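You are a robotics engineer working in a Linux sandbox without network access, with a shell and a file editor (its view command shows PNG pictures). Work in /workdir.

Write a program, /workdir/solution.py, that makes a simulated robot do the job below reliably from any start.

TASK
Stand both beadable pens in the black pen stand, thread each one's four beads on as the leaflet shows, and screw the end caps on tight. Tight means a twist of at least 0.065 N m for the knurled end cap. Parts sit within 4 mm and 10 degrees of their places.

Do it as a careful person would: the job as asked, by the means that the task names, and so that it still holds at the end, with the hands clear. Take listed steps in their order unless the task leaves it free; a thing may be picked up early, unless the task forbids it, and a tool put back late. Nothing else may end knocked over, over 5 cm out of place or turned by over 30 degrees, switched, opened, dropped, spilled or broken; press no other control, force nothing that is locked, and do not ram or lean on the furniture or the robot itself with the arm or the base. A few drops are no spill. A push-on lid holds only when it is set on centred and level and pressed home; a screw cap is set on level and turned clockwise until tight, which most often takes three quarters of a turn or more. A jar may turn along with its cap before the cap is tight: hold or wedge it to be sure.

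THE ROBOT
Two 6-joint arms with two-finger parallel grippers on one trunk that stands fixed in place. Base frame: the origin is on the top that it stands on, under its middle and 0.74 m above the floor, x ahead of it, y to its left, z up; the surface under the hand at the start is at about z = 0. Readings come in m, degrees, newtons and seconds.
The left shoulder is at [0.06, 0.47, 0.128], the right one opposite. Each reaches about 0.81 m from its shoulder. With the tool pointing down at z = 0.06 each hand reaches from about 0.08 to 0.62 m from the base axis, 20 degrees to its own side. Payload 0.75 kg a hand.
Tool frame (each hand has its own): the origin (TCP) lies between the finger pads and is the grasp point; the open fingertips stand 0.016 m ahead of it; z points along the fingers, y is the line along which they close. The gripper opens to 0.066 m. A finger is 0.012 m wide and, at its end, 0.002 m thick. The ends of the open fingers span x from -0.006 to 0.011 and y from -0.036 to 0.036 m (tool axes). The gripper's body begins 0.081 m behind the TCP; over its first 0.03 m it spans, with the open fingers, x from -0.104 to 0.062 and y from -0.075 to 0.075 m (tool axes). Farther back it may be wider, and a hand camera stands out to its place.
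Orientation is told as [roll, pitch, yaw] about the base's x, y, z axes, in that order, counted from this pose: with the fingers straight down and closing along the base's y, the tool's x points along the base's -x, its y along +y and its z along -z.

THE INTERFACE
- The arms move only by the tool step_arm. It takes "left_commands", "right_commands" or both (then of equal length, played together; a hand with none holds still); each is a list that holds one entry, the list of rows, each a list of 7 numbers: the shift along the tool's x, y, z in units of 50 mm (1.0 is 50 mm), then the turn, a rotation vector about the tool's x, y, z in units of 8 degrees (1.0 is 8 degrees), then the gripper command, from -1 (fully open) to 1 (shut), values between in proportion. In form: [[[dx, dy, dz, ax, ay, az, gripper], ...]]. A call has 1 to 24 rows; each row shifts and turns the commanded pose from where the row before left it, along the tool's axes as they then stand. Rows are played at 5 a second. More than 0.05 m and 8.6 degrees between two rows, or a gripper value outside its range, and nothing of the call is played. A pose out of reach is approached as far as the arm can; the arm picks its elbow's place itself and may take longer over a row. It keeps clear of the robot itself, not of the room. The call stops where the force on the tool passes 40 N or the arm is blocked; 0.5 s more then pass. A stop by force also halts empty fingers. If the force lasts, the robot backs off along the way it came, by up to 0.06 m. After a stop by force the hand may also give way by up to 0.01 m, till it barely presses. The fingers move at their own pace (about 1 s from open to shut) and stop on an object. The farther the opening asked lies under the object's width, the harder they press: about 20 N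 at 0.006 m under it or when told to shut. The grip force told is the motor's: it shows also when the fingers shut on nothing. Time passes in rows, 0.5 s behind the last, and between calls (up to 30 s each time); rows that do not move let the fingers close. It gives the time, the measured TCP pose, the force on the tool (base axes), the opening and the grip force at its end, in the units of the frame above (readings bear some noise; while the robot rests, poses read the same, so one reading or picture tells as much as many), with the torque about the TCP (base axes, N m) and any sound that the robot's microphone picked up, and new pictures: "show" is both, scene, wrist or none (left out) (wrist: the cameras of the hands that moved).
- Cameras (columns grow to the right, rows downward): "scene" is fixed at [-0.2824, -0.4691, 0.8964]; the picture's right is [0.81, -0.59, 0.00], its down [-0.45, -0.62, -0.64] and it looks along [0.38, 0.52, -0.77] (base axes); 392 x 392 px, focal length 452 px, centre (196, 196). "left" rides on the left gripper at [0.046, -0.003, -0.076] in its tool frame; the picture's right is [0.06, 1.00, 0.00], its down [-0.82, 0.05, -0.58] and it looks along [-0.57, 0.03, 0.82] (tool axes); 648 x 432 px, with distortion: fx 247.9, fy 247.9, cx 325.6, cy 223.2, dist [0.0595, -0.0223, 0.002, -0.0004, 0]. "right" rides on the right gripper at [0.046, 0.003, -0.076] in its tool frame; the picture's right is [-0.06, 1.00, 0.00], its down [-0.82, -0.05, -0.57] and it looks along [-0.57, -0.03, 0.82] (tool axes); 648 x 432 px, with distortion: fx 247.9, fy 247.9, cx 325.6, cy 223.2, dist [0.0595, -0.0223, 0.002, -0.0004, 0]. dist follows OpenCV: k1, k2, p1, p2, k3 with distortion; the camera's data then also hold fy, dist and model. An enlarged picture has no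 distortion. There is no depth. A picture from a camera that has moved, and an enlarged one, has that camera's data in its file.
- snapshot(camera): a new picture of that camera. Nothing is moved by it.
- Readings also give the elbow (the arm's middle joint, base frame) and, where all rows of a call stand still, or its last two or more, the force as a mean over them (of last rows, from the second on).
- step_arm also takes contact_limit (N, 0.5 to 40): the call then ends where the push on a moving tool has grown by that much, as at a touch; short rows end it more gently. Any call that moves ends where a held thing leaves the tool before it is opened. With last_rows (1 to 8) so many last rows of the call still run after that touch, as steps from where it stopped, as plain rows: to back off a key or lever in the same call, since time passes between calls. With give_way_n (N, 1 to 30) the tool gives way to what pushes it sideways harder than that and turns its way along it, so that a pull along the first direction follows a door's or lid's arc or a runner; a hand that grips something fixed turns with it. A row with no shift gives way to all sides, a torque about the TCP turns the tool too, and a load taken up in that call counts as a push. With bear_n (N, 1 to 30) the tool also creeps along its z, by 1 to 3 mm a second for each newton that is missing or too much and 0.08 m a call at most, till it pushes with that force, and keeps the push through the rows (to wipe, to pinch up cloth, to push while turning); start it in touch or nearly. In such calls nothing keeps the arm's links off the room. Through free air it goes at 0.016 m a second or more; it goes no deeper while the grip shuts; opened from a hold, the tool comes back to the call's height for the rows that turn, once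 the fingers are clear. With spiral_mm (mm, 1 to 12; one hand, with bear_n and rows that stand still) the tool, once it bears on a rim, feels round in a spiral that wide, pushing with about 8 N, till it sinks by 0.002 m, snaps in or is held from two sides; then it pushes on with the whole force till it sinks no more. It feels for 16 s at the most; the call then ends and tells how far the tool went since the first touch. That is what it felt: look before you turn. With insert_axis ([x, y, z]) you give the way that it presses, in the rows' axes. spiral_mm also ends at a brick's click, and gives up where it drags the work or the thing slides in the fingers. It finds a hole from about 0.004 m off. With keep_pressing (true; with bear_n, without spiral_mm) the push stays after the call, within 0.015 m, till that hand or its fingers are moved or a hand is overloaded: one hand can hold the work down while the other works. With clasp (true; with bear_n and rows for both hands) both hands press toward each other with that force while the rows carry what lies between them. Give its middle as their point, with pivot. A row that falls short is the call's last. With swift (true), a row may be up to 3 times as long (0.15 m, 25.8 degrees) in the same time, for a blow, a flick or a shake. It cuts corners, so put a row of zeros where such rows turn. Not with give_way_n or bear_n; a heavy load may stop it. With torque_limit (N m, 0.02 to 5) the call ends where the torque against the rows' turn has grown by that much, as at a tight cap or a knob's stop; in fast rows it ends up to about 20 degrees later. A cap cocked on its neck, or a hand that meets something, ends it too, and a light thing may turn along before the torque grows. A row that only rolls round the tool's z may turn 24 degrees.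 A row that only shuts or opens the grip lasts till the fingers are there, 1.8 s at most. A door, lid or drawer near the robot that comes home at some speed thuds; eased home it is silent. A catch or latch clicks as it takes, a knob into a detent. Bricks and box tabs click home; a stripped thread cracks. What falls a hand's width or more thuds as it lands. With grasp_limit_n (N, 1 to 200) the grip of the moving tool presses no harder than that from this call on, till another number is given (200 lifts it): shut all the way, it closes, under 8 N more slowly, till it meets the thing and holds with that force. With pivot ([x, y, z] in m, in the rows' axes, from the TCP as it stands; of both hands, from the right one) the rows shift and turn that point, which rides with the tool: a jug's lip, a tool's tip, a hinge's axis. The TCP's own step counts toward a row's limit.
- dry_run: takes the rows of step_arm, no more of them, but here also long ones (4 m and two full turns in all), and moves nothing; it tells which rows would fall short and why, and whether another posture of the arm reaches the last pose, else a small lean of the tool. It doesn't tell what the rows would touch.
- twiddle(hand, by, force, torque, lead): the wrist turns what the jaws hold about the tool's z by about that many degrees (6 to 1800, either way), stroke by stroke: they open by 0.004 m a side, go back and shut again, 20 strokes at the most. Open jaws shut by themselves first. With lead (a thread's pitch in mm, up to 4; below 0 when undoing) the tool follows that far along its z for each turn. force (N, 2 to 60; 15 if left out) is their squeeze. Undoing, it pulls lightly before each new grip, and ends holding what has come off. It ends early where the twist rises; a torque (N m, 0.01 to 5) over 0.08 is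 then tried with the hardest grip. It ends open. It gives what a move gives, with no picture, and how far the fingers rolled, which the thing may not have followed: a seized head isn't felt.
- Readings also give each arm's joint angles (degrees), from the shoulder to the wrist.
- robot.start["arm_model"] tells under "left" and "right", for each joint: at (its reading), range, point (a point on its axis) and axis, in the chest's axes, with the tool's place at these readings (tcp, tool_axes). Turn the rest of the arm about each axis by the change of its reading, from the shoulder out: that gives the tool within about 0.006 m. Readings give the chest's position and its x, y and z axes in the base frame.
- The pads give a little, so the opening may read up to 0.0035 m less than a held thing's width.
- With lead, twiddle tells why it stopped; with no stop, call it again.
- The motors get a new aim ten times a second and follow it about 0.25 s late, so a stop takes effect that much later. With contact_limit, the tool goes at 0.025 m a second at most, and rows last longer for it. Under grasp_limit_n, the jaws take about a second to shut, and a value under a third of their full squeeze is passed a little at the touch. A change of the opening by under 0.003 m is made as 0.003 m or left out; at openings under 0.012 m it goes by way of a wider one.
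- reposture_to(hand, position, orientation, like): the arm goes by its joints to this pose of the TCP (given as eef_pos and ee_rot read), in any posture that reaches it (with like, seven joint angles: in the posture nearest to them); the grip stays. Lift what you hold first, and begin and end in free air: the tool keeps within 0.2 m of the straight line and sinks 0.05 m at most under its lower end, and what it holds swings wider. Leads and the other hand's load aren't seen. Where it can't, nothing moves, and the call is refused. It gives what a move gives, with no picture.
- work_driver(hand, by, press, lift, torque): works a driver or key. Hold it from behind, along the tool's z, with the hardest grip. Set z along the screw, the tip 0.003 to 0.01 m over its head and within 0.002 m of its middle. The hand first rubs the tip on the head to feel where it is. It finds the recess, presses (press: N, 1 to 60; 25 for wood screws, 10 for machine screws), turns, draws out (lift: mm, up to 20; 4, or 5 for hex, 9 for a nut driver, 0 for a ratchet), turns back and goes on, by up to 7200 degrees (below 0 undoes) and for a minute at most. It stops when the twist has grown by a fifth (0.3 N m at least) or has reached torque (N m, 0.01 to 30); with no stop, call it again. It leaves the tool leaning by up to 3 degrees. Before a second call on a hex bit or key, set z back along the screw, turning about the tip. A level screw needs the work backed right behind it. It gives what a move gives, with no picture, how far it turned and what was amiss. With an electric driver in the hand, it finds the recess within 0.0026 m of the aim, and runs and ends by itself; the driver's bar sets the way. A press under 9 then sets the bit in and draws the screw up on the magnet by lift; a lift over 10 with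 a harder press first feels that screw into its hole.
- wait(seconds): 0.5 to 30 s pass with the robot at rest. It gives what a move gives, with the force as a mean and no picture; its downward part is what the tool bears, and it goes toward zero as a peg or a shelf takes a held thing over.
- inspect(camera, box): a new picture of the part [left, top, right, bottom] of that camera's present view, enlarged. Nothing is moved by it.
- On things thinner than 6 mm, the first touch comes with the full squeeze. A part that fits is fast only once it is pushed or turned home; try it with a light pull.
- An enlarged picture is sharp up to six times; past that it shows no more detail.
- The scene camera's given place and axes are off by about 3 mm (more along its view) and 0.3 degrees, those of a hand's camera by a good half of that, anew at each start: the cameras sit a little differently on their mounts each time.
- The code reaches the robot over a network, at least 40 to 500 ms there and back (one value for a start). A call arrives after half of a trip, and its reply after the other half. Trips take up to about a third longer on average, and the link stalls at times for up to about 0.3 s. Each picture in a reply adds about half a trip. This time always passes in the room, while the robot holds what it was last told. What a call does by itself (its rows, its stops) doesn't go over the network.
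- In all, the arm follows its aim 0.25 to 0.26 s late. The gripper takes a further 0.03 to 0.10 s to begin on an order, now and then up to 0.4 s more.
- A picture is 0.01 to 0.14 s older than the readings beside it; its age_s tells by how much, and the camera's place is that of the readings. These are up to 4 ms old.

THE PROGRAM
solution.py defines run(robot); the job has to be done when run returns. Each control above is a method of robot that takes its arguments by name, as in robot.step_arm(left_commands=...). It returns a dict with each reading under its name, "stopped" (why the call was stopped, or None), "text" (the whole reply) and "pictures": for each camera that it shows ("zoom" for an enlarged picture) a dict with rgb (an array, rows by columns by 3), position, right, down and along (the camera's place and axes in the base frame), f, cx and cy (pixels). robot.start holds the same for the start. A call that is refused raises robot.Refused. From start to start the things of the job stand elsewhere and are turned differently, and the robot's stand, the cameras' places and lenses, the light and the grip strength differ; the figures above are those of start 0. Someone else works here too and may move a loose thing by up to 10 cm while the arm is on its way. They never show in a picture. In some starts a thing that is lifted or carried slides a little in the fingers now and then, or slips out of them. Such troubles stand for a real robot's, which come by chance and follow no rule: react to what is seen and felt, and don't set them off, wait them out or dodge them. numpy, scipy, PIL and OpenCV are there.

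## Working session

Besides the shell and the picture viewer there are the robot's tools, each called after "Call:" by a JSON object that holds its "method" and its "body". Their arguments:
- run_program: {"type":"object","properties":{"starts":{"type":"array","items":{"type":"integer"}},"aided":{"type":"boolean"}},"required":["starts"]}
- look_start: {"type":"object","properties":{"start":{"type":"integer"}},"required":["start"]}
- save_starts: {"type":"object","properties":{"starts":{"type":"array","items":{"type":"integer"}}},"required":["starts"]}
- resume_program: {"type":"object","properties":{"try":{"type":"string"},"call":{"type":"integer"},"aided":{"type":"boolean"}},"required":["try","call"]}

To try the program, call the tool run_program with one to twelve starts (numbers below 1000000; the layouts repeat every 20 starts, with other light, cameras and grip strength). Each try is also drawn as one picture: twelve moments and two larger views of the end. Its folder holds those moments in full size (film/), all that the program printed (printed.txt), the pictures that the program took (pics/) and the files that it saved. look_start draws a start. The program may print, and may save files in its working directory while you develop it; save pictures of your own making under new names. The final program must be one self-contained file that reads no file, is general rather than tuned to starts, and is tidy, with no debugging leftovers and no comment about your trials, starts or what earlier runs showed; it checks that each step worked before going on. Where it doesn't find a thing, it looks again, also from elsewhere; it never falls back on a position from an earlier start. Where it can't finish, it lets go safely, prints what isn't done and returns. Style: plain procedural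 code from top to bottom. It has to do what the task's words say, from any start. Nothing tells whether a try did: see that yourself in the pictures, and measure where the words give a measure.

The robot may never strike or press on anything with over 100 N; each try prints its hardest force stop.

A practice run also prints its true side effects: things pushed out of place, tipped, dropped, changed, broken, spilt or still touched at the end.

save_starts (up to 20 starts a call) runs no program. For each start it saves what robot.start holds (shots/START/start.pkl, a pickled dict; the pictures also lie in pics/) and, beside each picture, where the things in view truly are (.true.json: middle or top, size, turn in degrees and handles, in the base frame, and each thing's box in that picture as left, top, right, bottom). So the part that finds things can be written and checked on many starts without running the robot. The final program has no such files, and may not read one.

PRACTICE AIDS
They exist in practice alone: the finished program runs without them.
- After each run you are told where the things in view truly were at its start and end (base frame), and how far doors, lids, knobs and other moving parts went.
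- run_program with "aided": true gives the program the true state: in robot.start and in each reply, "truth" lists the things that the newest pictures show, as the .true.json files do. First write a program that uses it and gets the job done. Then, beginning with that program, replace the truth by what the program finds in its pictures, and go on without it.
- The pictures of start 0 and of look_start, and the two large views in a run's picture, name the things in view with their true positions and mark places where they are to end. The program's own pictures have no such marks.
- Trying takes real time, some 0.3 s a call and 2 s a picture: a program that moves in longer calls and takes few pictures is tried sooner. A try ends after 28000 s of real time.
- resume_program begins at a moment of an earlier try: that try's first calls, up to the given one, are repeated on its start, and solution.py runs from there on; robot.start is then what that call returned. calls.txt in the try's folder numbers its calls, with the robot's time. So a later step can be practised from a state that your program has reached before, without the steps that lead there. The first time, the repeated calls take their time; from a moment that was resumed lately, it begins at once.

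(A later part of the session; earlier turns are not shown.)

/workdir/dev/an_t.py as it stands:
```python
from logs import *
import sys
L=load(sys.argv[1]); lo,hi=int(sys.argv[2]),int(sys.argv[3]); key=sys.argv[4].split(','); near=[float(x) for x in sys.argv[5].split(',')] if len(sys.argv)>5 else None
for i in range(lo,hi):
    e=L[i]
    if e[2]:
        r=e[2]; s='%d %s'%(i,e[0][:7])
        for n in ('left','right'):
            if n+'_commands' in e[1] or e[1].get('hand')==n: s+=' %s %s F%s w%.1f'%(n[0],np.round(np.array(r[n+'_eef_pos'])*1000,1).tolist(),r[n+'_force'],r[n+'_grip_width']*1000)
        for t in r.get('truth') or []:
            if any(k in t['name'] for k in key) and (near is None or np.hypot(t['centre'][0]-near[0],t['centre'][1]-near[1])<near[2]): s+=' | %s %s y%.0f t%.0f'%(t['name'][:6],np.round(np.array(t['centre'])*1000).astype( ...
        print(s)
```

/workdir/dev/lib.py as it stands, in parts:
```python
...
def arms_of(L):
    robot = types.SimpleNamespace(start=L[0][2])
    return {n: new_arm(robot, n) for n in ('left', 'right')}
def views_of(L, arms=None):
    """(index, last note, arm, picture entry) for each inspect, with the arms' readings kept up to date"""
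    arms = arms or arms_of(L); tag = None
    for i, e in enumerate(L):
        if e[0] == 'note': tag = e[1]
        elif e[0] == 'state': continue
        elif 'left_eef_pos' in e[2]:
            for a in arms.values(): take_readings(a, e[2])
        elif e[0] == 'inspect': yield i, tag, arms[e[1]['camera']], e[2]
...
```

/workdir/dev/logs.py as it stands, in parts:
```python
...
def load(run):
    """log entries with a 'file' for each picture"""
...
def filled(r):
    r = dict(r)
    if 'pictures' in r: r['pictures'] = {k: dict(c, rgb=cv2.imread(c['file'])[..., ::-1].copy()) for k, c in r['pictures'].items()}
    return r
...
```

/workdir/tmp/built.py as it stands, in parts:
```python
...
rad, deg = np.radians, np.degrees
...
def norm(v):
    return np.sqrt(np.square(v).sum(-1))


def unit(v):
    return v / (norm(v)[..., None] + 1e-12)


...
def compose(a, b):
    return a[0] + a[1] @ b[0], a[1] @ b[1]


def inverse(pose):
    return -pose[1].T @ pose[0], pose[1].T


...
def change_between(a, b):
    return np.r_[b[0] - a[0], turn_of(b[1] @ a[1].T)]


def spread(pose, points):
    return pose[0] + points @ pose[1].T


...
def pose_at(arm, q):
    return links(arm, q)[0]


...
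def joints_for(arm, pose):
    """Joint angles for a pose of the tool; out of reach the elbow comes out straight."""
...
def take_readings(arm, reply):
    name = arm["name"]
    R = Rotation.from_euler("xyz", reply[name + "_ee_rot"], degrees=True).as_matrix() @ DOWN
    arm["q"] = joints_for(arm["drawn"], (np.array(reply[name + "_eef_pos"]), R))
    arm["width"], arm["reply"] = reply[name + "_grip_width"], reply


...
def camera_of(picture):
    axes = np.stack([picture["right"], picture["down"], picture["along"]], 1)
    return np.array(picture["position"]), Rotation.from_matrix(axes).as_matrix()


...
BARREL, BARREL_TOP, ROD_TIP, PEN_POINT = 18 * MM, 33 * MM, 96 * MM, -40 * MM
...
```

```bash
cd /workdir/dev; cat > an_rel.py <<'EOF'
"""At the last look before threading: estimated (part - rod tip) against the truth, in the tool's level axes"""
from lib import *
import os
rows=[]
for d in sorted(sum([glob.glob('/workdir/runs/%s_*'%a) for a in sys.argv[1:]],[])):
    run_=os.path.basename(d); L=load(run_)
    for i,e in enumerate(L):
        if e[0]=='note' and e[1][0]=='step': step=e[1]
        if e[0]=='note' and e[1][0]=='mount': name,arm,R=e[1][1:4]
        if e[0]=='note' and e[1][0]=='pen' and e[1][2]==3 and L[i+1][0]=='inspect' and L[i+2][1][0]=='sight' and L[i+3][1][0]=='load':
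            pose=e[1][4]; found=L[i+2][1][3]; T=L[i+1][2].get('truth') or []
            pen=[t for t in T if step[2]+' beadable' in t['name']]
            if not pen: continue
            pen=pen[0]; near=[t for t in T if np.hypot(*(np.array(t['centre'][:2])-pen['centre'][:2]))<.02]
            ps=[t for t in near if name in t['name'] and t['centre'][2]>.15]
            if not ps: continue
            tops=[t for t in near if .08<t['centre'][2]<.135]; top=max(tops+[pen],key=lambda t:t['centre'][2])
            tip=np.r_[top['centre'][:2],.144]
            A=np.array([unit(np.cross(Z,R[:,1])),R[:,1],Z])
            true=A@(np.array(ps[0]['centre'])-tip)*1000; est=A@(found[0]-spread(pose,Z*ROD_TIP))*1000
            rows.append((run_,i,name,arm,true-est,len(e[1][3])-3,pose[0][2]*1000,e[1][5],found[0][2]*1000-ps[0]['centre'][2]*1000))
            if run_=='050_start1051' and name=='cap': print(i,true.round(1),est.round(1))
for n in range(5):
    a=np.array([r[4] for r in rows if r[5]==n]); print(n,len(a),'true-est mean',a.mean(0).round(2),'sd',a.std(0).round(2),'corr xz %.2f'%np.corrcoef(a[:,0],a[:,2])[0,1],'pen z %.1f'%np.mean([r[6] for r in rows if r[5]==n]),'part z est-true %.1f sd %.1f'%(np.mean([r[8] for r in rows if r[5]==n]),np.std([r[8] for r in rows if r[5]==n])))
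for r in rows:
    if norm(r[4][:2])>2.6: print(r[:4],r[4].round(1),r[5],'%.1f %.2f %.1f'%r[6:])
EOF
python3 an_rel.py 042 043 050 2>&1 | tail -40
```

```text
1022 [-5.3  1.  26. ] [-3.7  0.8 28.6]
1254 [-3.6 -1.8 29. ] [-2.1 -1.5 32. ]
0 72 true-est mean [-0.01  0.11  0.05] sd [0.53 0.52 0.84] corr xz 0.17 pen z 47.7 part z est-true -0.4 sd 0.9
1 81 true-est mean [-0.22 -0.   -0.9 ] sd [0.78 0.59 1.57] corr xz 0.61 pen z 47.7 part z est-true 0.6 sd 1.3
2 75 true-est mean [-0.05 -0.09 -0.53] sd [0.52 0.48 0.95] corr xz 0.13 pen z 47.5 part z est-true 0.1 sd 0.7
3 72 true-est mean [ 0.24  0.02 -0.1 ] sd [0.55 0.49 0.84] corr xz 0.16 pen z 47.6 part z est-true -0.3 sd 0.7
4 85 true-est mean [-0.57 -0.05 -1.08] sd [0.89 0.46 0.92] corr xz 0.07 pen z 47.8 part z est-true 0.8 sd 1.0
('050_start1050', 514, 'yellow', 'right') [-2.  -1.7 -6.4] 1 47.3 0.62 5.7
('050_start1050', 581, 'yellow', 'right') [-3.1 -0.9 -6.9] 1 46.7 0.56 5.6
```

```bash
cd /workdir/dev; cat > an_rel2.py <<'EOF'
"""From the last look to the first lowering target: true against read displacement of the part, and the error budget"""
from lib import *
import os
rows=[]
for d in sorted(sum([glob.glob('/workdir/runs/%s_*'%a) for a in sys.argv[1:]],[])):
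    run_=os.path.basename(d); L=load(run_)
    for i,e in enumerate(L):
        if e[0]=='state': blob=e[1]
        if e[0]=='note' and e[1][0]=='step': step=e[1]
        if e[0]=='note' and e[1][0]=='mount': name,an,R=e[1][1:4]
        if e[0]=='note' and e[1][0]=='pen' and e[1][2]==3 and L[i+1][0]=='inspect' and L[i+2][1][0]=='sight' and L[i+3][1][0]=='load':
            arm=[a for a in pickle.loads(blob)['arms'] if a['name']==an][0]
            j=next((j for j in range(i,min(i+40,len(L))) if L[j][0]=='note' and L[j][1][0] in('lower','mount')),None)
            if j is None or L[j][1][0]!='lower': continue
            r=[x[2] for x in L[i:j] if x[0]=='step_arm'][-1]
            def part(T):
                ps=[t for t in T or [] if name in t['name'] and t['centre'][2]>.147]
                return np.array(ps[0]['centre']) if ps else None
            a,b=part(L[i+1][2].get('truth')),part(r.get('truth'))
            if a is None or b is None: continue
            dr=arm['drawn']; q0=joints_for(dr,compose(camera_of(L[i+1][2]['pictures']['zoom']),inverse(dr['camera'])))
            take_readings(arm,r); q1=arm['q']; found=L[i+2][1][3][0]; h=spread(inverse(pose_at(arm,q0)),found)
            read=spread(pose_at(arm,q1),h)-found
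            A=np.array([unit(np.cross(Z,R[:,1])),R[:,1],Z]); used=L[i+3][1][2][0]
            est=A@(spread(pose_at(arm,q1),h)-spread(e[1][4],Z*ROD_TIP))*1000
            rows.append((run_,i,name,A@((b-a)-read)*1000,est,(h-used)*1000,deg(q1-q0)))
            if run_=='050_start1051' and name=='cap': print(rows[-1])
for k,t in((3,'true-read move'),(4,'offset by the fresh estimate'),(5,'fresh-used in hand')):
    a=np.array([r[k] for r in rows]); print(t,len(a),a.mean(0).round(2),a.std(0).round(2),np.abs(a).max(0).round(1))
EOF
python3 an_rel2.py 042 043 050 2>&1 | tail -40
```

```text
('050_start1051', 1022, 'cap', array([ 0.05, -0.55,  0.32]), array([-0.69,  0.53,  9.27]), array([-0.54,  0.43,  1.01]), array([ 0.06, -0.27,  4.1 , -0.05, -3.98,  0.11]))
('050_start1051', 1254, 'cap', array([-2.  , -0.47,  0.58]), array([0.6 , 0.04, 9.43]), array([0.99, 0.56, 0.98]), array([ 0.37, -0.77,  5.56, -0.38, -5.  ,  0.32]))
true-read move 380 [-0.09 -0.03  0.  ] [1.07 0.98 0.53] [3.3 3.2 1.4]
offset by the fresh estimate 380 [-0.28  0.13 10.4 ] [1.05 0.99 1.74] [ 2.7  3.5 14.4]
fresh-used in hand 380 [-0.3   0.12  0.02] [1.   0.92 0.46] [2.6 2.7 2.2]
```

```bash
cd /workdir/dev; cat > an_camoff.py <<'EOF'
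from lib import *
import os
for d in sorted(sum([glob.glob('/workdir/runs/%s*'%a) for a in sys.argv[1:]],[])):
    run_=os.path.basename(d); L=load(run_); arms=arms_of(L); S={'left':[],'right':[]}
    for i,tag,arm,r in views_of(L,arms):
        dr=arm['drawn']; S[arm['name']].append((pose_at(dr,arm['q']),camera_of(r['pictures']['zoom'])))
    for n,s in S.items():
        mount=arms[n]['drawn']['camera']
        e=np.array([change_between(compose(t,mount),c) for t,c in s])
        A=np.vstack([np.c_[np.eye(3),t[1]] for t,c in s])
        out=[]
        for part,k in ((e[:,:3],1000),(e[:,3:],57.3)):
            x=np.linalg.lstsq(A,part.ravel(),rcond=1e-3)[0]; res=(part.ravel()-A@x).reshape(-1,3)
            out.append('raw %s res %s world %s tool %s'%((np.sqrt((part**2).mean(0))*k).round(2),(res.std(0)*k).round(2),(x[:3]*k).round(2),(x[3:]*k).round(2)))
        print(run_,n,len(s)); print('   ',out[0]); print('   ',out[1])
EOF
python3 an_camoff.py 050_start105 050_start1048 2>&1 | tail -40
```

```text
050_start1048 left 85
    raw [1.23 1.48 0.61] res [0.22 0.33 0.49] world [-1.05 -1.14 -0.94] tool [-0.96  0.96 -0.85]
    raw [0.12 0.09 0.1 ] res [0.07 0.04 0.1 ] world [-0.08 -0.01  0.1 ] tool [-0.1   0.04  0.09]
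050_start1048 right 91
    raw [0.89 0.81 0.54] res [0.21 0.29 0.53] world [ 0.16  0.97 -0.78] tool [ 0.32 -0.99 -0.7 ]
    raw [0.08 0.12 0.08] res [0.06 0.06 0.07] world [-0.08  0.01  0.04] tool [-0.11 -0.    0.07]
050_start1050 left 103
    raw [1.33 1.32 0.55] res [0.25 0.36 0.41] world [-1.35 -0.44 -1.14] tool [-1.36 -0.22 -0.9 ]
    raw [0.08 0.1  0.09] res [0.07 0.06 0.08] world [-0.06 -0.05 -0.03] tool [-0.05  0.04 -0.05]
050_start1050 right 217
    raw [0.95 0.72 0.69] res [0.22 0.37 0.52] world [ 0.82  0.51 -0.8 ] tool [ 1.07 -0.33 -0.45]
    raw [0.12 0.09 0.11] res [0.11 0.08 0.1 ] world [-0.02 -0.02  0.04] tool [0.01 0.03 0.08]
050_start1051 left 285
    raw [1.59 1.48 0.7 ] res [0.3  0.48 0.49] world [-1.37 -0.97 -0.96] tool [-1.44  0.63 -1.12]
    raw [0.12 0.14 0.13] res [0.08 0.08 0.12] world [-0.08 -0.08  0.08] tool [-0.05  0.09  0.05]
050_start1051 right 302
    raw [0.69 1.06 0.59] res [0.31 0.33 0.49] world [ 0.65  0.99 -1.02] tool [ 0.77 -0.37 -0.8 ]
    raw [0.13 0.11 0.13] res [0.11 0.1  0.12] world [-0.04 -0.08 -0.02] tool [-0.03  0.07  0.03]
050_start1057 left 100
    raw [1.29 1.17 0.75] res [0.29 0.31 0.61] world [-0.53  1.36 -0.78] tool [-0.52 -1.25 -0.56]
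    raw [0.12 0.09 0.08] res [0.1  0.07 0.07] world [ 0.01 -0.03 -0.06] tool [-0.08  0.02 -0.05]
050_start1057 right 85
    raw [0.55 1.1  0.78] res [0.22 0.35 0.64] world [ 0.61 -0.49 -0.77] tool [ 0.86  0.51 -0.44]
    raw [0.13 0.1  0.12] res [0.1  0.08 0.11] world [-0.03 -0.01 -0.11] tool [ 0.08  0.02 -0.09]
```

```bash
cd /workdir/dev; cat > an_camoff2.py <<'EOF'
from lib import *
import os
for d in sorted(sum([glob.glob('/workdir/runs/%s*'%a) for a in sys.argv[1:]],[])):
    run_=os.path.basename(d); L=load(run_); arms=arms_of(L); S={'left':[],'right':[]}
    for i,tag,arm,r in views_of(L,arms):
        j=max(j for j in range(i) if L[j][2] and 'left_eef_pos' in L[j][2])
        first=not any(L[k][0]=='inspect' for k in range(j,i))
        dr=arm['drawn']; S[arm['name']].append((pose_at(dr,arm['q']),camera_of(r['pictures']['zoom']),first and L[i][3]-L[j][3]<.1,L[j][0]))
    for n,s in S.items():
        mount=arms[n]['drawn']['camera']
        e=np.array([change_between(compose(t,mount),c) for t,c,*_ in s]); first=np.array([x[2] for x in s])
        def sk(p): return np.array([[0,p[2],-p[1]],[-p[2],0,p[0]],[p[1],-p[0],0]])
        A=np.array([np.c_[np.eye(3),t[1],sk(c[0])] for t,c,*_ in s])
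        for cols in (6,9):
            x=np.linalg.lstsq(A[first][:,:,:cols].reshape(-1,cols),e[first,:3].ravel(),rcond=1e-4)[0]; res=(e[:,:3]-A[:,:,:cols]@x)*1000
            print(run_,n,cols,'first',first.sum(),res[first].std(0).round(2),np.abs(res[first]).max(0).round(1),'later',res[~first].std(0).round(2),'rot',deg(x[6:]).round(2))
EOF
python3 an_camoff2.py 050_start105 050_start1048 050_start1070 2>&1 | tail -40; cat src/40_calibrate.py | sed -n 1,38p; sed -n 72,130p src/40_calibrate.py
```

```text
050_start1048 left 6 first 53 [0.2  0.24 0.3 ] [0.5 0.5 0.9] later [0.21 0.47 0.57] rot []
050_start1048 left 9 first 53 [0.2  0.25 0.29] [0.5 0.5 0.8] later [0.2  0.47 0.56] rot [-0.04 -0.01  0.01]
050_start1048 right 6 first 59 [0.21 0.29 0.34] [0.7 1.1 0.9] later [0.22 0.28 0.59] rot []
050_start1048 right 9 first 59 [0.21 0.28 0.34] [0.7 1.  0.8] later [0.22 0.28 0.61] rot [-0.02  0.02 -0.  ]
050_start1050 left 6 first 45 [0.22 0.3  0.41] [0.7 0.8 1.6] later [0.22 0.38 0.4 ] rot []
050_start1050 left 9 first 45 [0.22 0.3  0.41] [0.7 0.8 1.6] later [0.22 0.38 0.42] rot [ 0.01 -0.02 -0.01]
050_start1050 right 6 first 121 [0.22 0.25 0.42] [0.8 0.8 1.1] later [0.22 0.48 0.59] rot []
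050_start1050 right 9 first 121 [0.22 0.25 0.41] [0.8 0.8 1.1] later [0.22 0.48 0.57] rot [-0.   -0.04 -0.01]
050_start1051 left 6 first 99 [0.22 0.33 0.34] [0.6 1.2 1.3] later [0.31 0.59 0.55] rot []
050_start1051 left 9 first 99 [0.22 0.33 0.34] [0.6 1.2 1.4] later [0.32 0.59 0.54] rot [-0.01 -0.01 -0.02]
050_start1051 right 6 first 101 [0.24 0.24 0.33] [0.7 0.7 1.1] later [0.34 0.35 0.53] rot []
050_start1051 right 9 first 101 [0.24 0.24 0.33] [0.8 0.7 1.1] later [0.34 0.34 0.54] rot [-0.01  0.02  0.01]
050_start1057 left 6 first 65 [0.26 0.33 0.44] [0.8 1.  1.2] later [0.29 0.25 0.59] rot []
050_start1057 left 9 first 65 [0.26 0.32 0.44] [0.7 1.  1.2] later [0.29 0.26 0.58] rot [ 0.   -0.01  0.02]
050_start1057 right 6 first 60 [0.23 0.31 0.48] [0.8 0.9 1.3] later [0.17 0.44 0.73] rot []
050_start1057 right 9 first 60 [0.23 0.32 0.47] [0.8 0.9 1.2] later [0.16 0.45 0.73] rot [ 0.02  0.01 -0.  ]
050_start1070 left 6 first 31 [0.29 0.42 0.44] [0.7 1.2 1.2] later [0.17 0.47 0.32] rot []
050_start1070 left 9 first 31 [0.3  0.4  0.44] [0.8 1.1 1.2] later [0.17 0.47 0.34] rot [ 0.03 -0.01 -0.03]
050_start1070 right 6 first 96 [0.23 0.25 0.45] [1.2 0.7 1.4] later [0.22 0.34 0.63] rot []
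050_start1070 right 9 first 96 [0.22 0.26 0.45] [1.1 0.7 1.4] later [0.21 0.34 0.62] rot [ 0.01  0.01 -0.01]


# Calibration. The fingertips tell how each camera sits on its hand, and the boards' mats how far each arm's
# readings are off.

MAT_SIZE = 0.176, 0.156
# How far off these may be: the six joints' readings, the base's place and turn, the camera's turn about the TCP.
ARM_DOUBT = np.r_[rad([0.8, 0.5, 0.8, 2.5, 2.5, 3]), np.array([7, 3, 3]) * MM, rad([0.5, 0.5, 0.001]),
                  rad([0.25, 0.25, 0.001])]


def sight_fingers(arm, views):
    """Sets the camera's place on the hand so that the fingertips show where they are; tells whether they did."""
    hand = np.zeros(3), np.eye(3)
    shape = [solid([tip]) for tip in both_sides(FINGERTIP, arm["width"])]
    views = [{**view, "camera": arm["drawn"]["camera"], "hidden": 0 * view["hidden"]} for view in views]
    pose, share, _ = fit(views, shape, hand, [3 * MM] * 3 + [0.002] * 3, 6 * MM)
    if share > 0.45:
        arm["camera"] = arm["mount"] = compose(inverse(pose), arm["drawn"]["camera"])
    return share > 0.45


def sight_mat(world, view, name, centre, extent):
    """Finds a board's mat in a view and keeps the sighting for the calibration."""
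    guess, score = find_rectangle([view], MAT_SIZE, 6 * MM, centre, extent, rad(np.arange(-30, 31, 3)))
    if score < 0.25:
        return
    pose, share, information = fit([view], MAT, guess, [0.03] * 3 + [0.1] * 3, 12 * MM)
    if share > 0.7 and in_sight(view, project(view, spread(pose, MAT[0]["corners"]))).sum() >= 6:
        errors = np.linalg.inv(information) + np.diag(np.r_[[0.6 * MM] * 3, [0.003] * 3] ** 2)
        world["sightings"].append({"view": view, "board": name, "pose": compose(inverse(view["camera"]), pose),
                                   "weight": np.linalg.cholesky(np.linalg.inv(errors)).T})
        world["boards"].setdefault(name, guess)
        mat = project(view, spread(pose, table_grid([0, 0], (0.14, 0.12), 5 * MM, 6 * MM)))
        view["arm"]["greys"].append(np.median(sample(view["rgb"], mat)[in_sight(view, mat)], 0))
        solve_calibration(world)


            misses.append(trust * miss)
        step = -np.linalg.lstsq(np.vstack(rows), np.concatenate(misses), rcond=1e-12)[0]
        for arm, values in zip(arms, (errors + step[:30]).reshape(2, 15)):
            arm.update(errors=values, offset=values[:6], base=changed(arm["drawn"]["base"], values[6:12]),
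                       camera=compose((np.zeros(3), turn(values[12:])), arm["mount"]))
        for name, (x, y, yaw) in zip(list(boards), step[30:].reshape(-1, 3)):
            boards[name] = changed(boards[name], np.array([x, y, 0, 0, 0, yaw]))


def find_leaflet(world, views):
    centre, yaws = workplace(world) + X * 0.25, rad(np.arange(-30, 31, 2))
    guess, score = find_rectangle(views, (0.06, 0.42), 0, centre, (0.36, 0.3), yaws, open_side=True)
    if score > 0.12:
        guess = shifted(guess, guess[1] @ X * -0.03)
        world["leaflet"] = fit(views, LEAFLET, guess, [0.01, 0.02, MM, 0.003, 0.003, 0.05], 12 * MM)[0]


def view_board(robot, world, arm, name, distance):
    """Sights a board from a posture unlike those that this arm has sighted from."""
    taken = [sighting["view"]["q"] for sighting in world["sightings"] if sighting["view"]["arm"] is arm] + [arm["q"]]
    board = world["boards"][name]

    def dislike(way, q):
        return -norm((taken - q) * [2, 1.5, 1.5, 1.5, 1.5, 0.5]).min()

    if go_and_face(robot, world, arm, board[0], distance, dislike):
        view = look(robot, arm, board[0], 0.16)
        sight_mat(world, view, name, board[0], (0.12, 0.12))
        return [view]
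    return []


def calibrate(robot, world):
    """Finds the boards and the leaflet and sets both arms right; gives the views taken, or None if it failed."""
    views = []
    for arm in world["arms"]:
        employ(robot, world, arm)
        for x, y in ((0.2, 0.19), (0.12, 0.12), (0.28, 0.26), (0.12, 0.26), (0.28, 0.12)):
            centre = np.array([x, y * arm["side"], 0])
            if go_and_face(robot, world, arm, centre, 0.44, lambda way, q: -4 * way[2]):
                fingers = sight_fingers(arm, [look(robot, arm, spread(tool_pose(arm), Z * 0.012), 0.028)])
                views.append(look(robot, arm))
                if fingers:
                    sight_mat(world, views[-1], arm["name"], centre, (0.36, 0.34))
            if arm["name"] in world["boards"]:
                break
        else:
            return None
    find_leaflet(world, views)
    for arm, other in (world["arms"][::-1], world["arms"]):
        employ(robot, world, arm)
        for name, distance in [(arm["name"], 0.4)] * 2 + [(other["name"], 0.4)] * 2 + [(arm["name"], 0.3)] * 3:
            views += view_board(robot, world, arm, name, distance)
    views = [placed(view) for view in views]
    find_leaflet(world, views)
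    counts = [sum(sighting["view"]["arm"] is arm for sighting in world["sightings"]) for arm in world["arms"]]
    return views if world["leaflet"] and min(counts) >= 4 else None
```

```bash
cd /workdir/dev; python3 show.py 050_start1050 935 1130 grasp,closed,lift,board,examined,lost | cut -c1-170 | head -30; python3 an_t.py 050_start1050 955 1130 white,board 0.2,-0.24,0.15 | awk 'NR%4==0' | cut -c1-200 | head -20
```

```text
937 c480 t699 board right moved (0.3 -0.4 -0.2) turned [-0.3 -0.   0.1] share 0.98 score 0.71
959 c491 t709 board right moved (0.2 1.3 -0.2) turned [-0.4 -0.1  0.1] share 1.00 score 1.00
960 c491 t709 examined white (141.9 -202.4 14.0) t52/az62 hole 0.86
961 c491 t709 grasp white cost 0.00 left (142.6 -199.6 25.0) yaw-103 p-30 open 32
980 c502 t731 closed white False w17.4 (2.8 0.7 10.0) lean18 skew11
982 c503 t731 board right moved (1.0 1.5 3.1) turned [ 0.2 -0.4  0. ] share 0.72 score 1.00
985 c505 t733 board right moved (-0.2 -1.2 1.6) turned [-0.1  0.6  0.2] share 0.56 score 1.00
986 c505 t733 lift (142.8 -204.9 2.8) None
997 c513 t748 board right moved (-1.1 -2.8 -0.8) turned [-0.3 -0.  -0.1] share 0.98 score 0.69
1028 c530 t772 board right moved (1.1 1.4 -0.0) turned [-0.3 -0.1  0. ] share 1.00 score 1.00
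1029 c530 t772 examined white (141.2 -202.5 13.1) t57/az69 hole -0.77
1030 c530 t772 grasp white cost 0.00 left (142.3 -199.8 25.6) yaw-111 p-30 open 32
1058 c546 t800 closed white False w16.4 (1.9 -0.9 11.0) lean23 skew1
1060 c547 t800 board right moved (-0.7 -0.7 1.9) turned [ 0.3 -0.1 -0. ] share 0.83 score 1.00
1063 c549 t801 board right moved (-0.1 -0.1 1.8) turned [0.2 0.1 0.1] share 0.60 score 1.00
1064 c549 t801 lift (139.7 -205.6 2.0) None
1075 c557 t817 board right moved (1.6 -1.6 -0.2) turned [-0.2 -0.  -0.1] share 0.93 score 0.68
1095 c567 t826 board right moved (0.1 1.1 -0.2) turned [-0.4 -0.2  0.1] share 1.00 score 1.00
1096 c567 t826 examined white (142.9 -203.9 14.0) t52/az69 hole 0.90
1097 c567 t826 grasp white cost 0.00 right (143.9 -194.6 20.5) yaw84 p40 open 32
1112 c576 t846 closed white False w17.2 (3.0 -0.1 9.8) lean-10 skew-12
1114 c577 t846 board right moved (0.7 -0.4 -0.3) turned [-0.1 -0.  -0.2] share 1.00 score 1.00
1117 c579 t847 board right moved (-0.0 0.0 0.0) turned [-0.2  0.1  0. ] share 0.84 score 1.00
1118 c579 t847 lift (144.6 -204.2 -0.3) (143.8 -204.0 -0.0)
cpu 117 pictures 320
963 step_ar r [256.6, -469.1, 310.1] F[0.2, 0.2, -1.4] w65.5 | white  [143, -205, 14] y137 t51 | bead b [200, -246, 25] y-90 t0
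968 step_ar l [139.9, -166.7, 174.1] F[-1.7, 4.6, -1.9] w32.1 | white  [143, -205, 14] y137 t51 | bead b [200, -246, 25] y-90 t0
974 step_ar l [143.1, -201.4, 44.6] F[-0.3, -1.9, 0.7] w32.1 | white  [143, -205, 14] y137 t51 | bead b [200, -246, 25] y-90 t0
983 step_ar l [141.6, -206.6, 53.5] F[0.7, 0.2, -1.4] w17.4 | white  [142, -205, 37] y137 t50 | bead b [200, -246, 25] y-90 t0
989 step_ar l [145.1, -188.9, 62.7] F[2.1, -5.6, -0.7] w32.3 | white  [142, -204, 14] y138 t51 | bead b [200, -245, 25] y-90 t0
995 step_ar r [82.0, -210.9, 229.3] F[0.8, 0.3, 1.5] w65.5 | white  [142, -204, 14] y138 t51 | bead b [200, -245, 25] y-90 t0
1002 inspect | white  [142, -204, 14] y138 t51 | bead b [200, -245, 25] y-90 t0
1010 inspect | white  [142, -204, 14] y138 t51 | bead b [200, -245, 25] y-90 t0
1018 inspect | white  [142, -204, 14] y138 t51 | bead b [200, -245, 25] y-90 t0
1024 step_ar r [168.5, -198.1, 89.6] F[-0.1, 0.1, 0.1] w65.5 | white  [142, -204, 14] y138 t51 | bead b [200, -245, 25] y-90 t0
1033 step_ar r [258.8, -469.0, 309.3] F[-0.4, 0.2, -1.9] w65.5 | white  [142, -204, 14] y138 t51 | bead b [200, -245, 25] y-90 t0
1038 step_ar l [139.5, -158.0, 175.2] F[-1.3, 4.9, -0.1] w32.3 | white  [142, -204, 14] y138 t51 | bead b [200, -245, 25] y-90 t0
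1044 step_ar l [143.3, -198.9, 43.4] F[0.7, 4.1, -0.3] w32.3 | white  [142, -204, 14] y138 t51 | bead b [200, -245, 25] y-90 t0
1053 step_ar l [140.6, -204.9, 34.5] F[0.5, -3.0, 0.6] w32.3 | white  [142, -204, 14] y138 t51 | bead b [200, -245, 25] y-90 t0
1061 step_ar l [142.8, -204.7, 48.6] F[0.7, 0.0, -1.7] w16.4 | white  [142, -204, 33] y141 t50 | bead b [200, -245, 25] y-90 t0
1067 step_ar l [146.6, -188.5, 60.6] F[1.0, -5.7, -0.1] w32.3 | white  [144, -206, 14] y144 t51 | bead b [202, -246, 25] y-90 t0
1073 step_ar r [79.7, -208.2, 229.8] F[0.1, -0.4, 0.3] w65.5 | white  [144, -206, 14] y144 t51 | bead b [202, -246, 25] y-90 t0
1080 inspect | white  [144, -206, 14] y144 t51 | bead b [202, -246, 25] y-90 t0
1088 inspect | white  [144, -206, 14] y144 t51 | bead b [202, -246, 25] y-90 t0
1098 repostu r [136.0, -183.6, 88.0] F[-0.6, -1.4, -1.3] w65.5 | white  [144, -206, 14] y144 t51 | bead b [202, -246, 25] y-90 t0
```

```bash
cd /workdir/dev; sed -n 1,54p src/50_find.py; sed -n 70,244p src/50_find.py
```

```text
# Finding things. Colours are given as their shares of red, green and blue.

COLOURS = [("red", 0.65, 0.17), ("green", 0.24, 0.5), ("blue", 0.18, 0.27), ("purple", 0.36, 0.2),
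           ("yellow", 0.51, 0.38), ("white", 0.34, 0.34), ("white", 0.42, 0.34), ("pink", 0.46, 0.245),
           ("teal", 0.17, 0.43)]
METALS = {("spacer", "yellow"): "gold", ("spacer", "white"): "silver", ("cap", "yellow"): "cap",
          ("cap", "white"): "cap"}
FORMS = {"red": "round", "green": "round", "blue": "round", "purple": "round", "yellow": "faceted", "white": "faceted",
         "gold": "spacer", "silver": "spacer", "cap": "cap"}
LEAST_MATCH = {"round": 52, "faceted": 75, "spacer": 52, "cap": 56}
HALF_HEIGHT = {"round": 8 * MM, "faceted": 7 * MM, "spacer": 4 * MM, "cap": 7 * MM}
BARREL, BARREL_TOP, ROD_TIP, PEN_POINT = 18 * MM, 33 * MM, 96 * MM, -40 * MM


def colour_shares(arm, rgb):
    balanced = (rgb + 1.0) / np.median(arm["greys"], 0)
    return balanced / balanced.sum(-1, keepdims=True)


def colour_index(arm, rgb):
    return norm(colour_shares(arm, rgb)[..., None, :] - np.array([[r, g, 1 - r - g] for _, r, g in COLOURS])).argmin(-1)


def colour_within(view, corners):
    """The name of the most vivid colour that shows on a convex solid; glare and holes are paler."""
    patch = patch_of(view, corners.mean(0))
    inside = np.zeros(patch["seen"].shape, np.uint8)
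    blot(patch, inside, corners, 0)
    rgb = patch["rgb"][(inside > 0) & patch["seen"]]
    if len(rgb) < 20:
        return None
    paleness = colour_shares(view["arm"], rgb + 9).min(1)
    return COLOURS[colour_index(view["arm"], rgb[paleness <= np.percentile(paleness, 15)].mean(0))][0]


def on_near_end(view, pose, form, radii):
    """The pixels of circles on the end of a part that faces the camera."""
    height = np.sign((view["camera"][0] - pose[0]) @ pose[1][:, 2]) * HALF_HEIGHT[form] / MM
    return project(view, spread(pose, np.array([ring(radius, height, 16) for radius in radii])))


def name_of(view, form, pose):
    """The name of the part of this form that shows at a pose; None if no such part has that colour."""
    colour = colour_within(view, spread(pose, 0.9 * SHAPES[form][0]["corners"]))
    name = METALS.get((form, colour), colour)
    return name if FORMS.get(name) == form else None


def stack_height(pen):
    return BARREL_TOP + sum(2 * HALF_HEIGHT[part["form"]] for part in pen["stack"])


def lowest(thing, R):
    """How far the thing, so turned, reaches below its origin."""
    return -min((part["corners"] @ R[2]).min() for part in shape_of(thing))


def settled(world, view, part, pose):
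    """The pose moved along the line of sight to where the part rests on what is under it."""
    eye = view["camera"][0]
    point = pose[0]
    for _ in range(2):
        height = floor_under(world, point) + lowest(part, pose[1])
        point = eye + (pose[0] - eye) * (height - eye[2]) / (pose[0][2] - eye[2])
    return point, pose[1]


def roundness(image, seen):
    """How much a picture of the table, in cells of 1 mm, looks like the outline of a part round each cell."""
    ways, steps = edge_ways(image, 16) * seen, np.arange(-10, 11)
    offsets, support = steps + 1j * steps[:, None], []
    for quarter in range(4):
        radial = np.exp(2j * np.angle(offsets))
        arcs = radial * (np.abs(np.abs(offsets) - 7.5) < 2.5) * np.maximum((radial * 1j ** quarter).real, 0) ** 2
        arcs /= np.abs(arcs).sum()
        support.append(cv2.filter2D(ways.real, -1, arcs.real) + cv2.filter2D(ways.imag, -1, arcs.imag))
    return cv2.GaussianBlur(np.sort(support, 0)[:2].mean(0) * seen, (0, 0), 1)


def past_boxes(view, boxes):
    """The view with these boxes marked as hiding."""
    hidden = view["hidden"].copy()
    for middle, R, half, rounding in boxes:
        corners = spread((middle, R), np.vstack([rectangle(2000, 2000, z) for z in (-1000, 1000)]) * half)
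        if ((corners - view["camera"][0]) @ view["camera"][1][:, 2]).max() > 0.05:
            blot(view, hidden, corners, 0.8 * rounding)
    return {**view, "hidden": hidden}


def spots_in(world, view, centre):
    """The places round a centre, on the table or on top of the stand and the blocks, where a part may lie."""
    image, spots = cv2.GaussianBlur(view["rgb"].astype(np.float32), (0, 0), 0.7), []
    view = past_boxes(view, fixtures(world) + [box for pen in world["pens"] for box in boxes_of(pen)])
    for level, covered in ((0.011, past_boxes(view, floors(world)[3:])), (0.056, view)):
        grid = table_grid(centre, (0.44, 0.44), MM, level)
        pixels = project(view, grid)
        scores = roundness(sample(image, pixels), in_sight(covered, pixels))
        peaks = (scores == cv2.dilate(scores, np.ones((15, 15)))) & (scores > 0.12)
        spots += [(score, spot) for score, spot in zip(scores[peaks], grid[peaks])
                  if abs(floor_under(world, spot) - level) < 0.02]
    return [spot for _, spot in sorted(spots, key=lambda spot: -spot[0])]


def forms_left(world):
    """The forms of the parts that are not on a pen yet."""
    placed = [part["name"] for pen in world["pens"] for part in pen["stack"] if part["name"] != "cap"]
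    return sorted({form for name, form in FORMS.items() if name not in placed})


def axis_odds(form):
    """Parts mostly lie on an end, and never nearly so; caps lie on an end or on their side."""
    usual = (AXES[:, 2] > 0.999) | (AXES[:, 2] < 0.01) & (form == "cap")
    return np.where(usual, 8, -25 * ((AXES[:, 2] > np.cos(rad(20))) | (form == "cap")))


def weigh(view, point, forms):
    """For each form that has its colour at a point: how well it matches with each axis, and the poses of those."""
    patch, weighed = patch_of(view, point), {}
    for form in forms if patch["seen"].mean() > 0.6 else []:
        scores, poses = match_shape(patch, form, AXES)
        scores += axis_odds(form) - LEAST_MATCH[form]
        if name_of(view, form, poses[scores.argmax()]):
            weighed[form] = scores, poses
    return weighed


def survey(robot, world, centre, lean):
    """Looks at the table round a centre, from the side that lean points to, and notes the parts that are new.
    Gives the view of the whole, or None."""
    arm = employ(robot, world, nearer_arm(world, centre))
    if not go_and_face(robot, world, arm, centre, 0.32, lambda way, q: 4 * norm(way - unit(Z + lean))):
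        return None
    whole = look(robot, arm, centre, 0.16)
    follow_board(world, whole, centre, 0.16)
    for spot in spots_in(world, whole, centre)[:12]:
        if all(norm(part["pose"][0] - spot) > 13 * MM for part in world["parts"]):
            view = look(robot, arm, spot, 0.02)
            weighed = weigh(view, spot, forms_left(world))
            found = [(scores.max(), form, poses[scores.argmax()]) for form, (scores, poses) in weighed.items()]
            score, form, pose = max(found, key=lambda option: option[0], default=(-99, None, None))
            note("spot", spot, form and name_of(view, form, pose), score)
            if score > -8:
                part = {"name": name_of(view, form, pose), "form": form, "sure": False, "places": []}
                world["parts"].append({**part, "pose": settled(world, view, part, pose)})
    return whole


def shows_hole(view, pose, form):
    middle, round_it = np.median(sample(view["rgb"], on_near_end(view, pose, form, (1.2, 4.6))), (1, 2))
    return middle < 0.55 * round_it


def examine(robot, world, part):
    """Looks at a part from near by, from as many sides as it takes to be sure of its name and its axis. Spacers and
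    caps look alike, and of a cap an end has to show."""
    arm = employ(robot, world, nearer_arm(world, part["pose"][0]))
    totals, ways, mouth, misses = {}, [], np.zeros(3), 0

    def dislike(way, q):
        repeating = sum(3 * max(1 - norm(way - other) / 0.6, 0) for other in ways)
        return 4 * (1 - abs(way @ part["pose"][1][:, 2])) + repeating

    while len(ways) < 6 and misses < 2 and go_and_face(robot, world, arm, part["pose"][0], 0.16, dislike):
        view = look(robot, arm, part["pose"][0], 0.02)
        ways.append(unit(view["camera"][0] - part["pose"][0]))
        weighed = weigh(view, part["pose"][0], [part["form"]] if part["places"] else forms_left(world))
        note("examine", part["name"], part["pose"], {n: s.max() for n, (s, p) in weighed.items()})
        if all(scores.max() < 0 for scores, _ in weighed.values()):
            misses += 1
            continue
        totals = {form: scores + (totals[form] - axis_odds(form) if form in totals else 0)
                  for form, (scores, _) in weighed.items()}
        form = max(totals, key=lambda form: totals[form].max())
        best = totals[form].argmax()
        point, R = fit([view], SHAPES[form], weighed[form][1][best], [2 * MM] * 3 + [0.03] * 3, 0.8 * MM)[0]
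        name = name_of(view, form, (point, R))
        if not name:
            continue
        R = R if best else turn_between(R[:, 2], Z) @ R
        if abs(ways[-1] @ R[:, 2]) > 0.22:
            mouth += ways[-1] * (1 if shows_hole(view, (point, R), form) else -1)
        part.update(name=name, form=form, pose=(point, R @ DOWN if form == "cap" and mouth @ R[:, 2] > 0 else R))
        rivals = [totals[other] for other in totals if other != form]
        rivals.append(totals[form][np.abs(AXES @ AXES[best]) < np.cos(rad(30))])
        wanted = min((6 - len(ways)) / 3, 1)
        end_shows = abs(mouth @ R[:, 2]) > 0.2 + 0.25 * wanted
        plain = form in ("round", "faceted") or len(ways) > 1 and (form == "spacer" or end_shows)
        if plain and totals[form][best] - max(rival.max() for rival in rivals) > 10 * wanted:
            part["sure"] = True
            follow_board(world, look(robot, arm), point)
            note("examined", part["name"], part["pose"], mouth @ R[:, 2])
            return
    forget(world, part)


def forget(world, part):
    world["parts"] = [other for other in world["parts"] if other is not part]


def search_points(world, near):
    """Places to survey, and from which side: round a point, the boards, the whole table, then from other sides."""
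    grid = [np.array([x, y, 0]) for x in (0.05, 0.2, 0.35) for y in np.arange(-0.45, 0.46, 0.18)]
    grid += [np.array([0.5, y, 0]) for y in (-0.45, -0.3, 0.3, 0.45)]
    boards = [board[0] + X * 0.02 for board in world["boards"].values()]
    points = [near * [1, 1, 0]]
    for group in (boards, grid):
        points += sorted(group, key=lambda point: norm(point - near))
    leans = [-0.35 * X, 0.35 * Y, -0.35 * Y, 0.3 * X]
    return [(point, leans[(k + side) % 4])
            for side, some in enumerate((points[:9], points, points)) for k, point in enumerate(some)]


def locate(robot, world, name, near):
    """The loose part of that name that is nearest to a point, after as much looking as it takes; or None."""
    for place in [None, *search_points(world, near)]:
        if place:
            survey(robot, world, *place)
        alike = [part for part in world["parts"] if (part["form"] == "round") == (FORMS[name] == "round")]
        alike = [part for part in alike if part["name"] == name or part["form"] != "round"]
        for part in sorted(alike, key=lambda part: (part["name"] != name, norm(part["pose"][0] - near))):
            if not part["sure"]:
                examine(robot, world, part)
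            if part["sure"] and part["name"] == name:
                return part
    return None
```

```bash
cd /workdir/dev; python3 show.py 050_start1046 0 1320 spot,examine,examined,step | cut -c1-150 | grep -E "step|silver|\((2[01][0-9]|22[0-9])\.[0-9] -1[01][0-9]\." | head -40; echo; python3 an_t.py 050_start1049 688 720 silver | grep silver | head -2;  python3 show.py 050_start1049 0 1000 spot,examine,examined,step | cut -c1-150 | grep -E "step|silver" | head -30
```

```text
85 c56 t108 spot (247.3 -179.2) silver -20
89 c58 t108 spot (216.3 -106.2) silver -9
93 c60 t108 spot (282.3 -259.2) silver -24
97 c62 t108 spot (280.3 -120.2) silver -23
113 c70 t126 spot (244.0 178.0) silver -21
117 c72 t126 spot (244.0 199.0) silver -21
121 c74 t126 spot (278.0 161.0) silver -26
123 c75 t126 spot (277.0 258.0) silver -22
125 c76 t126 spot (279.0 120.0) silver -21
127 c77 t126 spot (119.0 256.0) silver -15
129 c77 t126 step pink pink
196 c109 t187 step teal teal
264 c142 t241 step blue teal
335 c175 t291 step purple pink
403 c206 t337 step yellow teal
482 c243 t389 step gold pink
574 c287 t445 step silver teal
621 c311 t491 spot (284.1 -257.9) silver -26
625 c313 t491 spot (248.1 -68.9) silver -23
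629 c315 t491 spot (249.1 -197.9) silver -22
633 c317 t491 spot (284.1 -234.9) silver -23
635 c318 t491 spot (271.1 -174.9) silver -34
653 c327 t507 spot (278.9 258.7) silver -24
657 c329 t507 spot (278.9 235.7) silver -27
659 c330 t507 spot (214.9 102.7) silver -24
669 c335 t526 spot (224.0 -103.0) cap -11
671 c336 t526 spot (253.0 -176.0) silver -23
677 c339 t526 spot (287.0 -258.0) silver -18
702 c352 t551 spot (249.0 -198.0) silver -30
704 c353 t551 spot (284.0 -258.0) silver -27
706 c354 t551 spot (282.0 -119.0) silver -19
708 c355 t551 spot (284.0 -237.0) silver -22
710 c356 t551 spot (228.0 15.0) silver -32
712 c357 t551 spot (237.0 -69.0) silver -32
714 c358 t551 spot (249.0 -176.0) silver -24
716 c359 t551 spot (242.0 -14.0) silver -31
718 c360 t551 spot (219.0 -70.0) silver -30
720 c361 t551 spot (282.0 -163.0) silver -28
730 c366 t569 spot (282.0 -113.0) silver -18
732 c367 t569 spot (280.0 120.0) silver -19

713 inspect | silver [120, -280, 7] y169 t52
717 step_ar l [252.9, 466.9, 306.1] F[-1.4, 0.5, -1.0] w65.8 | silver [120, -280, 7] y169 t52
84 c56 t92 spot (191.9 -185.3) silver -26
88 c58 t92 spot (225.9 -167.3) silver -26
92 c60 t92 spot (67.9 -264.3) silver -13
94 c61 t92 spot (225.9 -127.3) silver -27
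96 c62 t92 spot (67.9 -126.3) silver -13
98 c63 t92 spot (117.9 -280.3) silver -20
116 c72 t108 spot (71.1 113.7) silver -11
118 c73 t108 spot (196.1 170.7) silver -19
120 c74 t108 spot (196.1 192.7) silver -23
126 c77 t108 spot (230.1 251.7) silver -19
128 c78 t108 spot (229.1 153.7) silver -29
130 c78 t108 step pink pink
199 c111 t162 step teal teal
273 c147 t213 step blue teal
298 c160 t233 spot (205.5 184.2) silver -27
302 c162 t233 spot (43.5 132.2) silver -44
306 c164 t233 spot (228.5 154.2) silver -25
308 c165 t233 spot (194.5 174.2) silver -30
310 c166 t233 spot (229.5 253.2) silver -19
393 c206 t288 step purple pink
425 t311 STOP step_arm stopped in row 7 (right hand): the held thing left the tool; the commanded pose is now the measured one
441 c229 t318 spot (206.5 -196.1) silver -20
443 c230 t318 spot (178.5 -54.1) silver -23
445 c231 t318 spot (229.5 -127.1) silver -17
447 c232 t318 spot (246.5 -213.1) silver -41
451 c234 t318 spot (229.5 -230.1) silver -23
455 c236 t318 spot (194.5 -206.1) silver -26
457 c237 t318 spot (228.5 -266.1) silver -18
528 c271 t370 step yellow teal
604 c307 t419 step gold pink
```

```bash
cd /workdir/dev; cat > an_spotpics.py <<'EOF'
from lib import *
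run_=sys.argv[1]; x,y=float(sys.argv[2]),float(sys.argv[3]); L=load(run_); ims=[]
for i,e in enumerate(L):
    if e[0]=='note' and e[1][0] in('spot','examine'):
        p=e[1][1] if e[1][0]=='spot' else e[1][2][0]
        if np.hypot(p[0]*1000-x,p[1]*1000-y)<11:
            im=filled(L[i-1][2])['pictures']['zoom']['rgb']; h,w=im.shape[:2]
            im=cv2.resize(np.ascontiguousarray(im[h//2-130:h//2+130,w//2-130:w//2+130]),(210,210),interpolation=cv2.INTER_AREA)
            t='%d %s %.0f'%(i,e[1][2],e[1][3]) if e[1][0]=='spot' else '%d ex %s'%(i,{k[:2]:int(v) for k,v in e[1][3].items()})
            cv2.putText(im,t,(2,14),0,.42,(255,255,0),1); ims.append(im)
ims=ims[:18]; print(len(ims))
while len(ims)%6: ims.append(0*ims[0])
cv2.imwrite(sys.argv[4],np.vstack([np.hstack(ims[j:j+6]) for j in range(0,len(ims),6)])[...,::-1])
EOF
python3 an_spotpics.py 050_start1046 217 -106 /tmp/a.png; python3 an_spotpics.py 050_start1049 120 -280 /tmp/b.png; python3 -c "
import cv2,numpy as np
cv2.imwrite('/workdir/tmp/m.png',np.vstack([cv2.imread('/tmp/a.png'),cv2.imread('/tmp/b.png')]))"
```

```text
7
4
```

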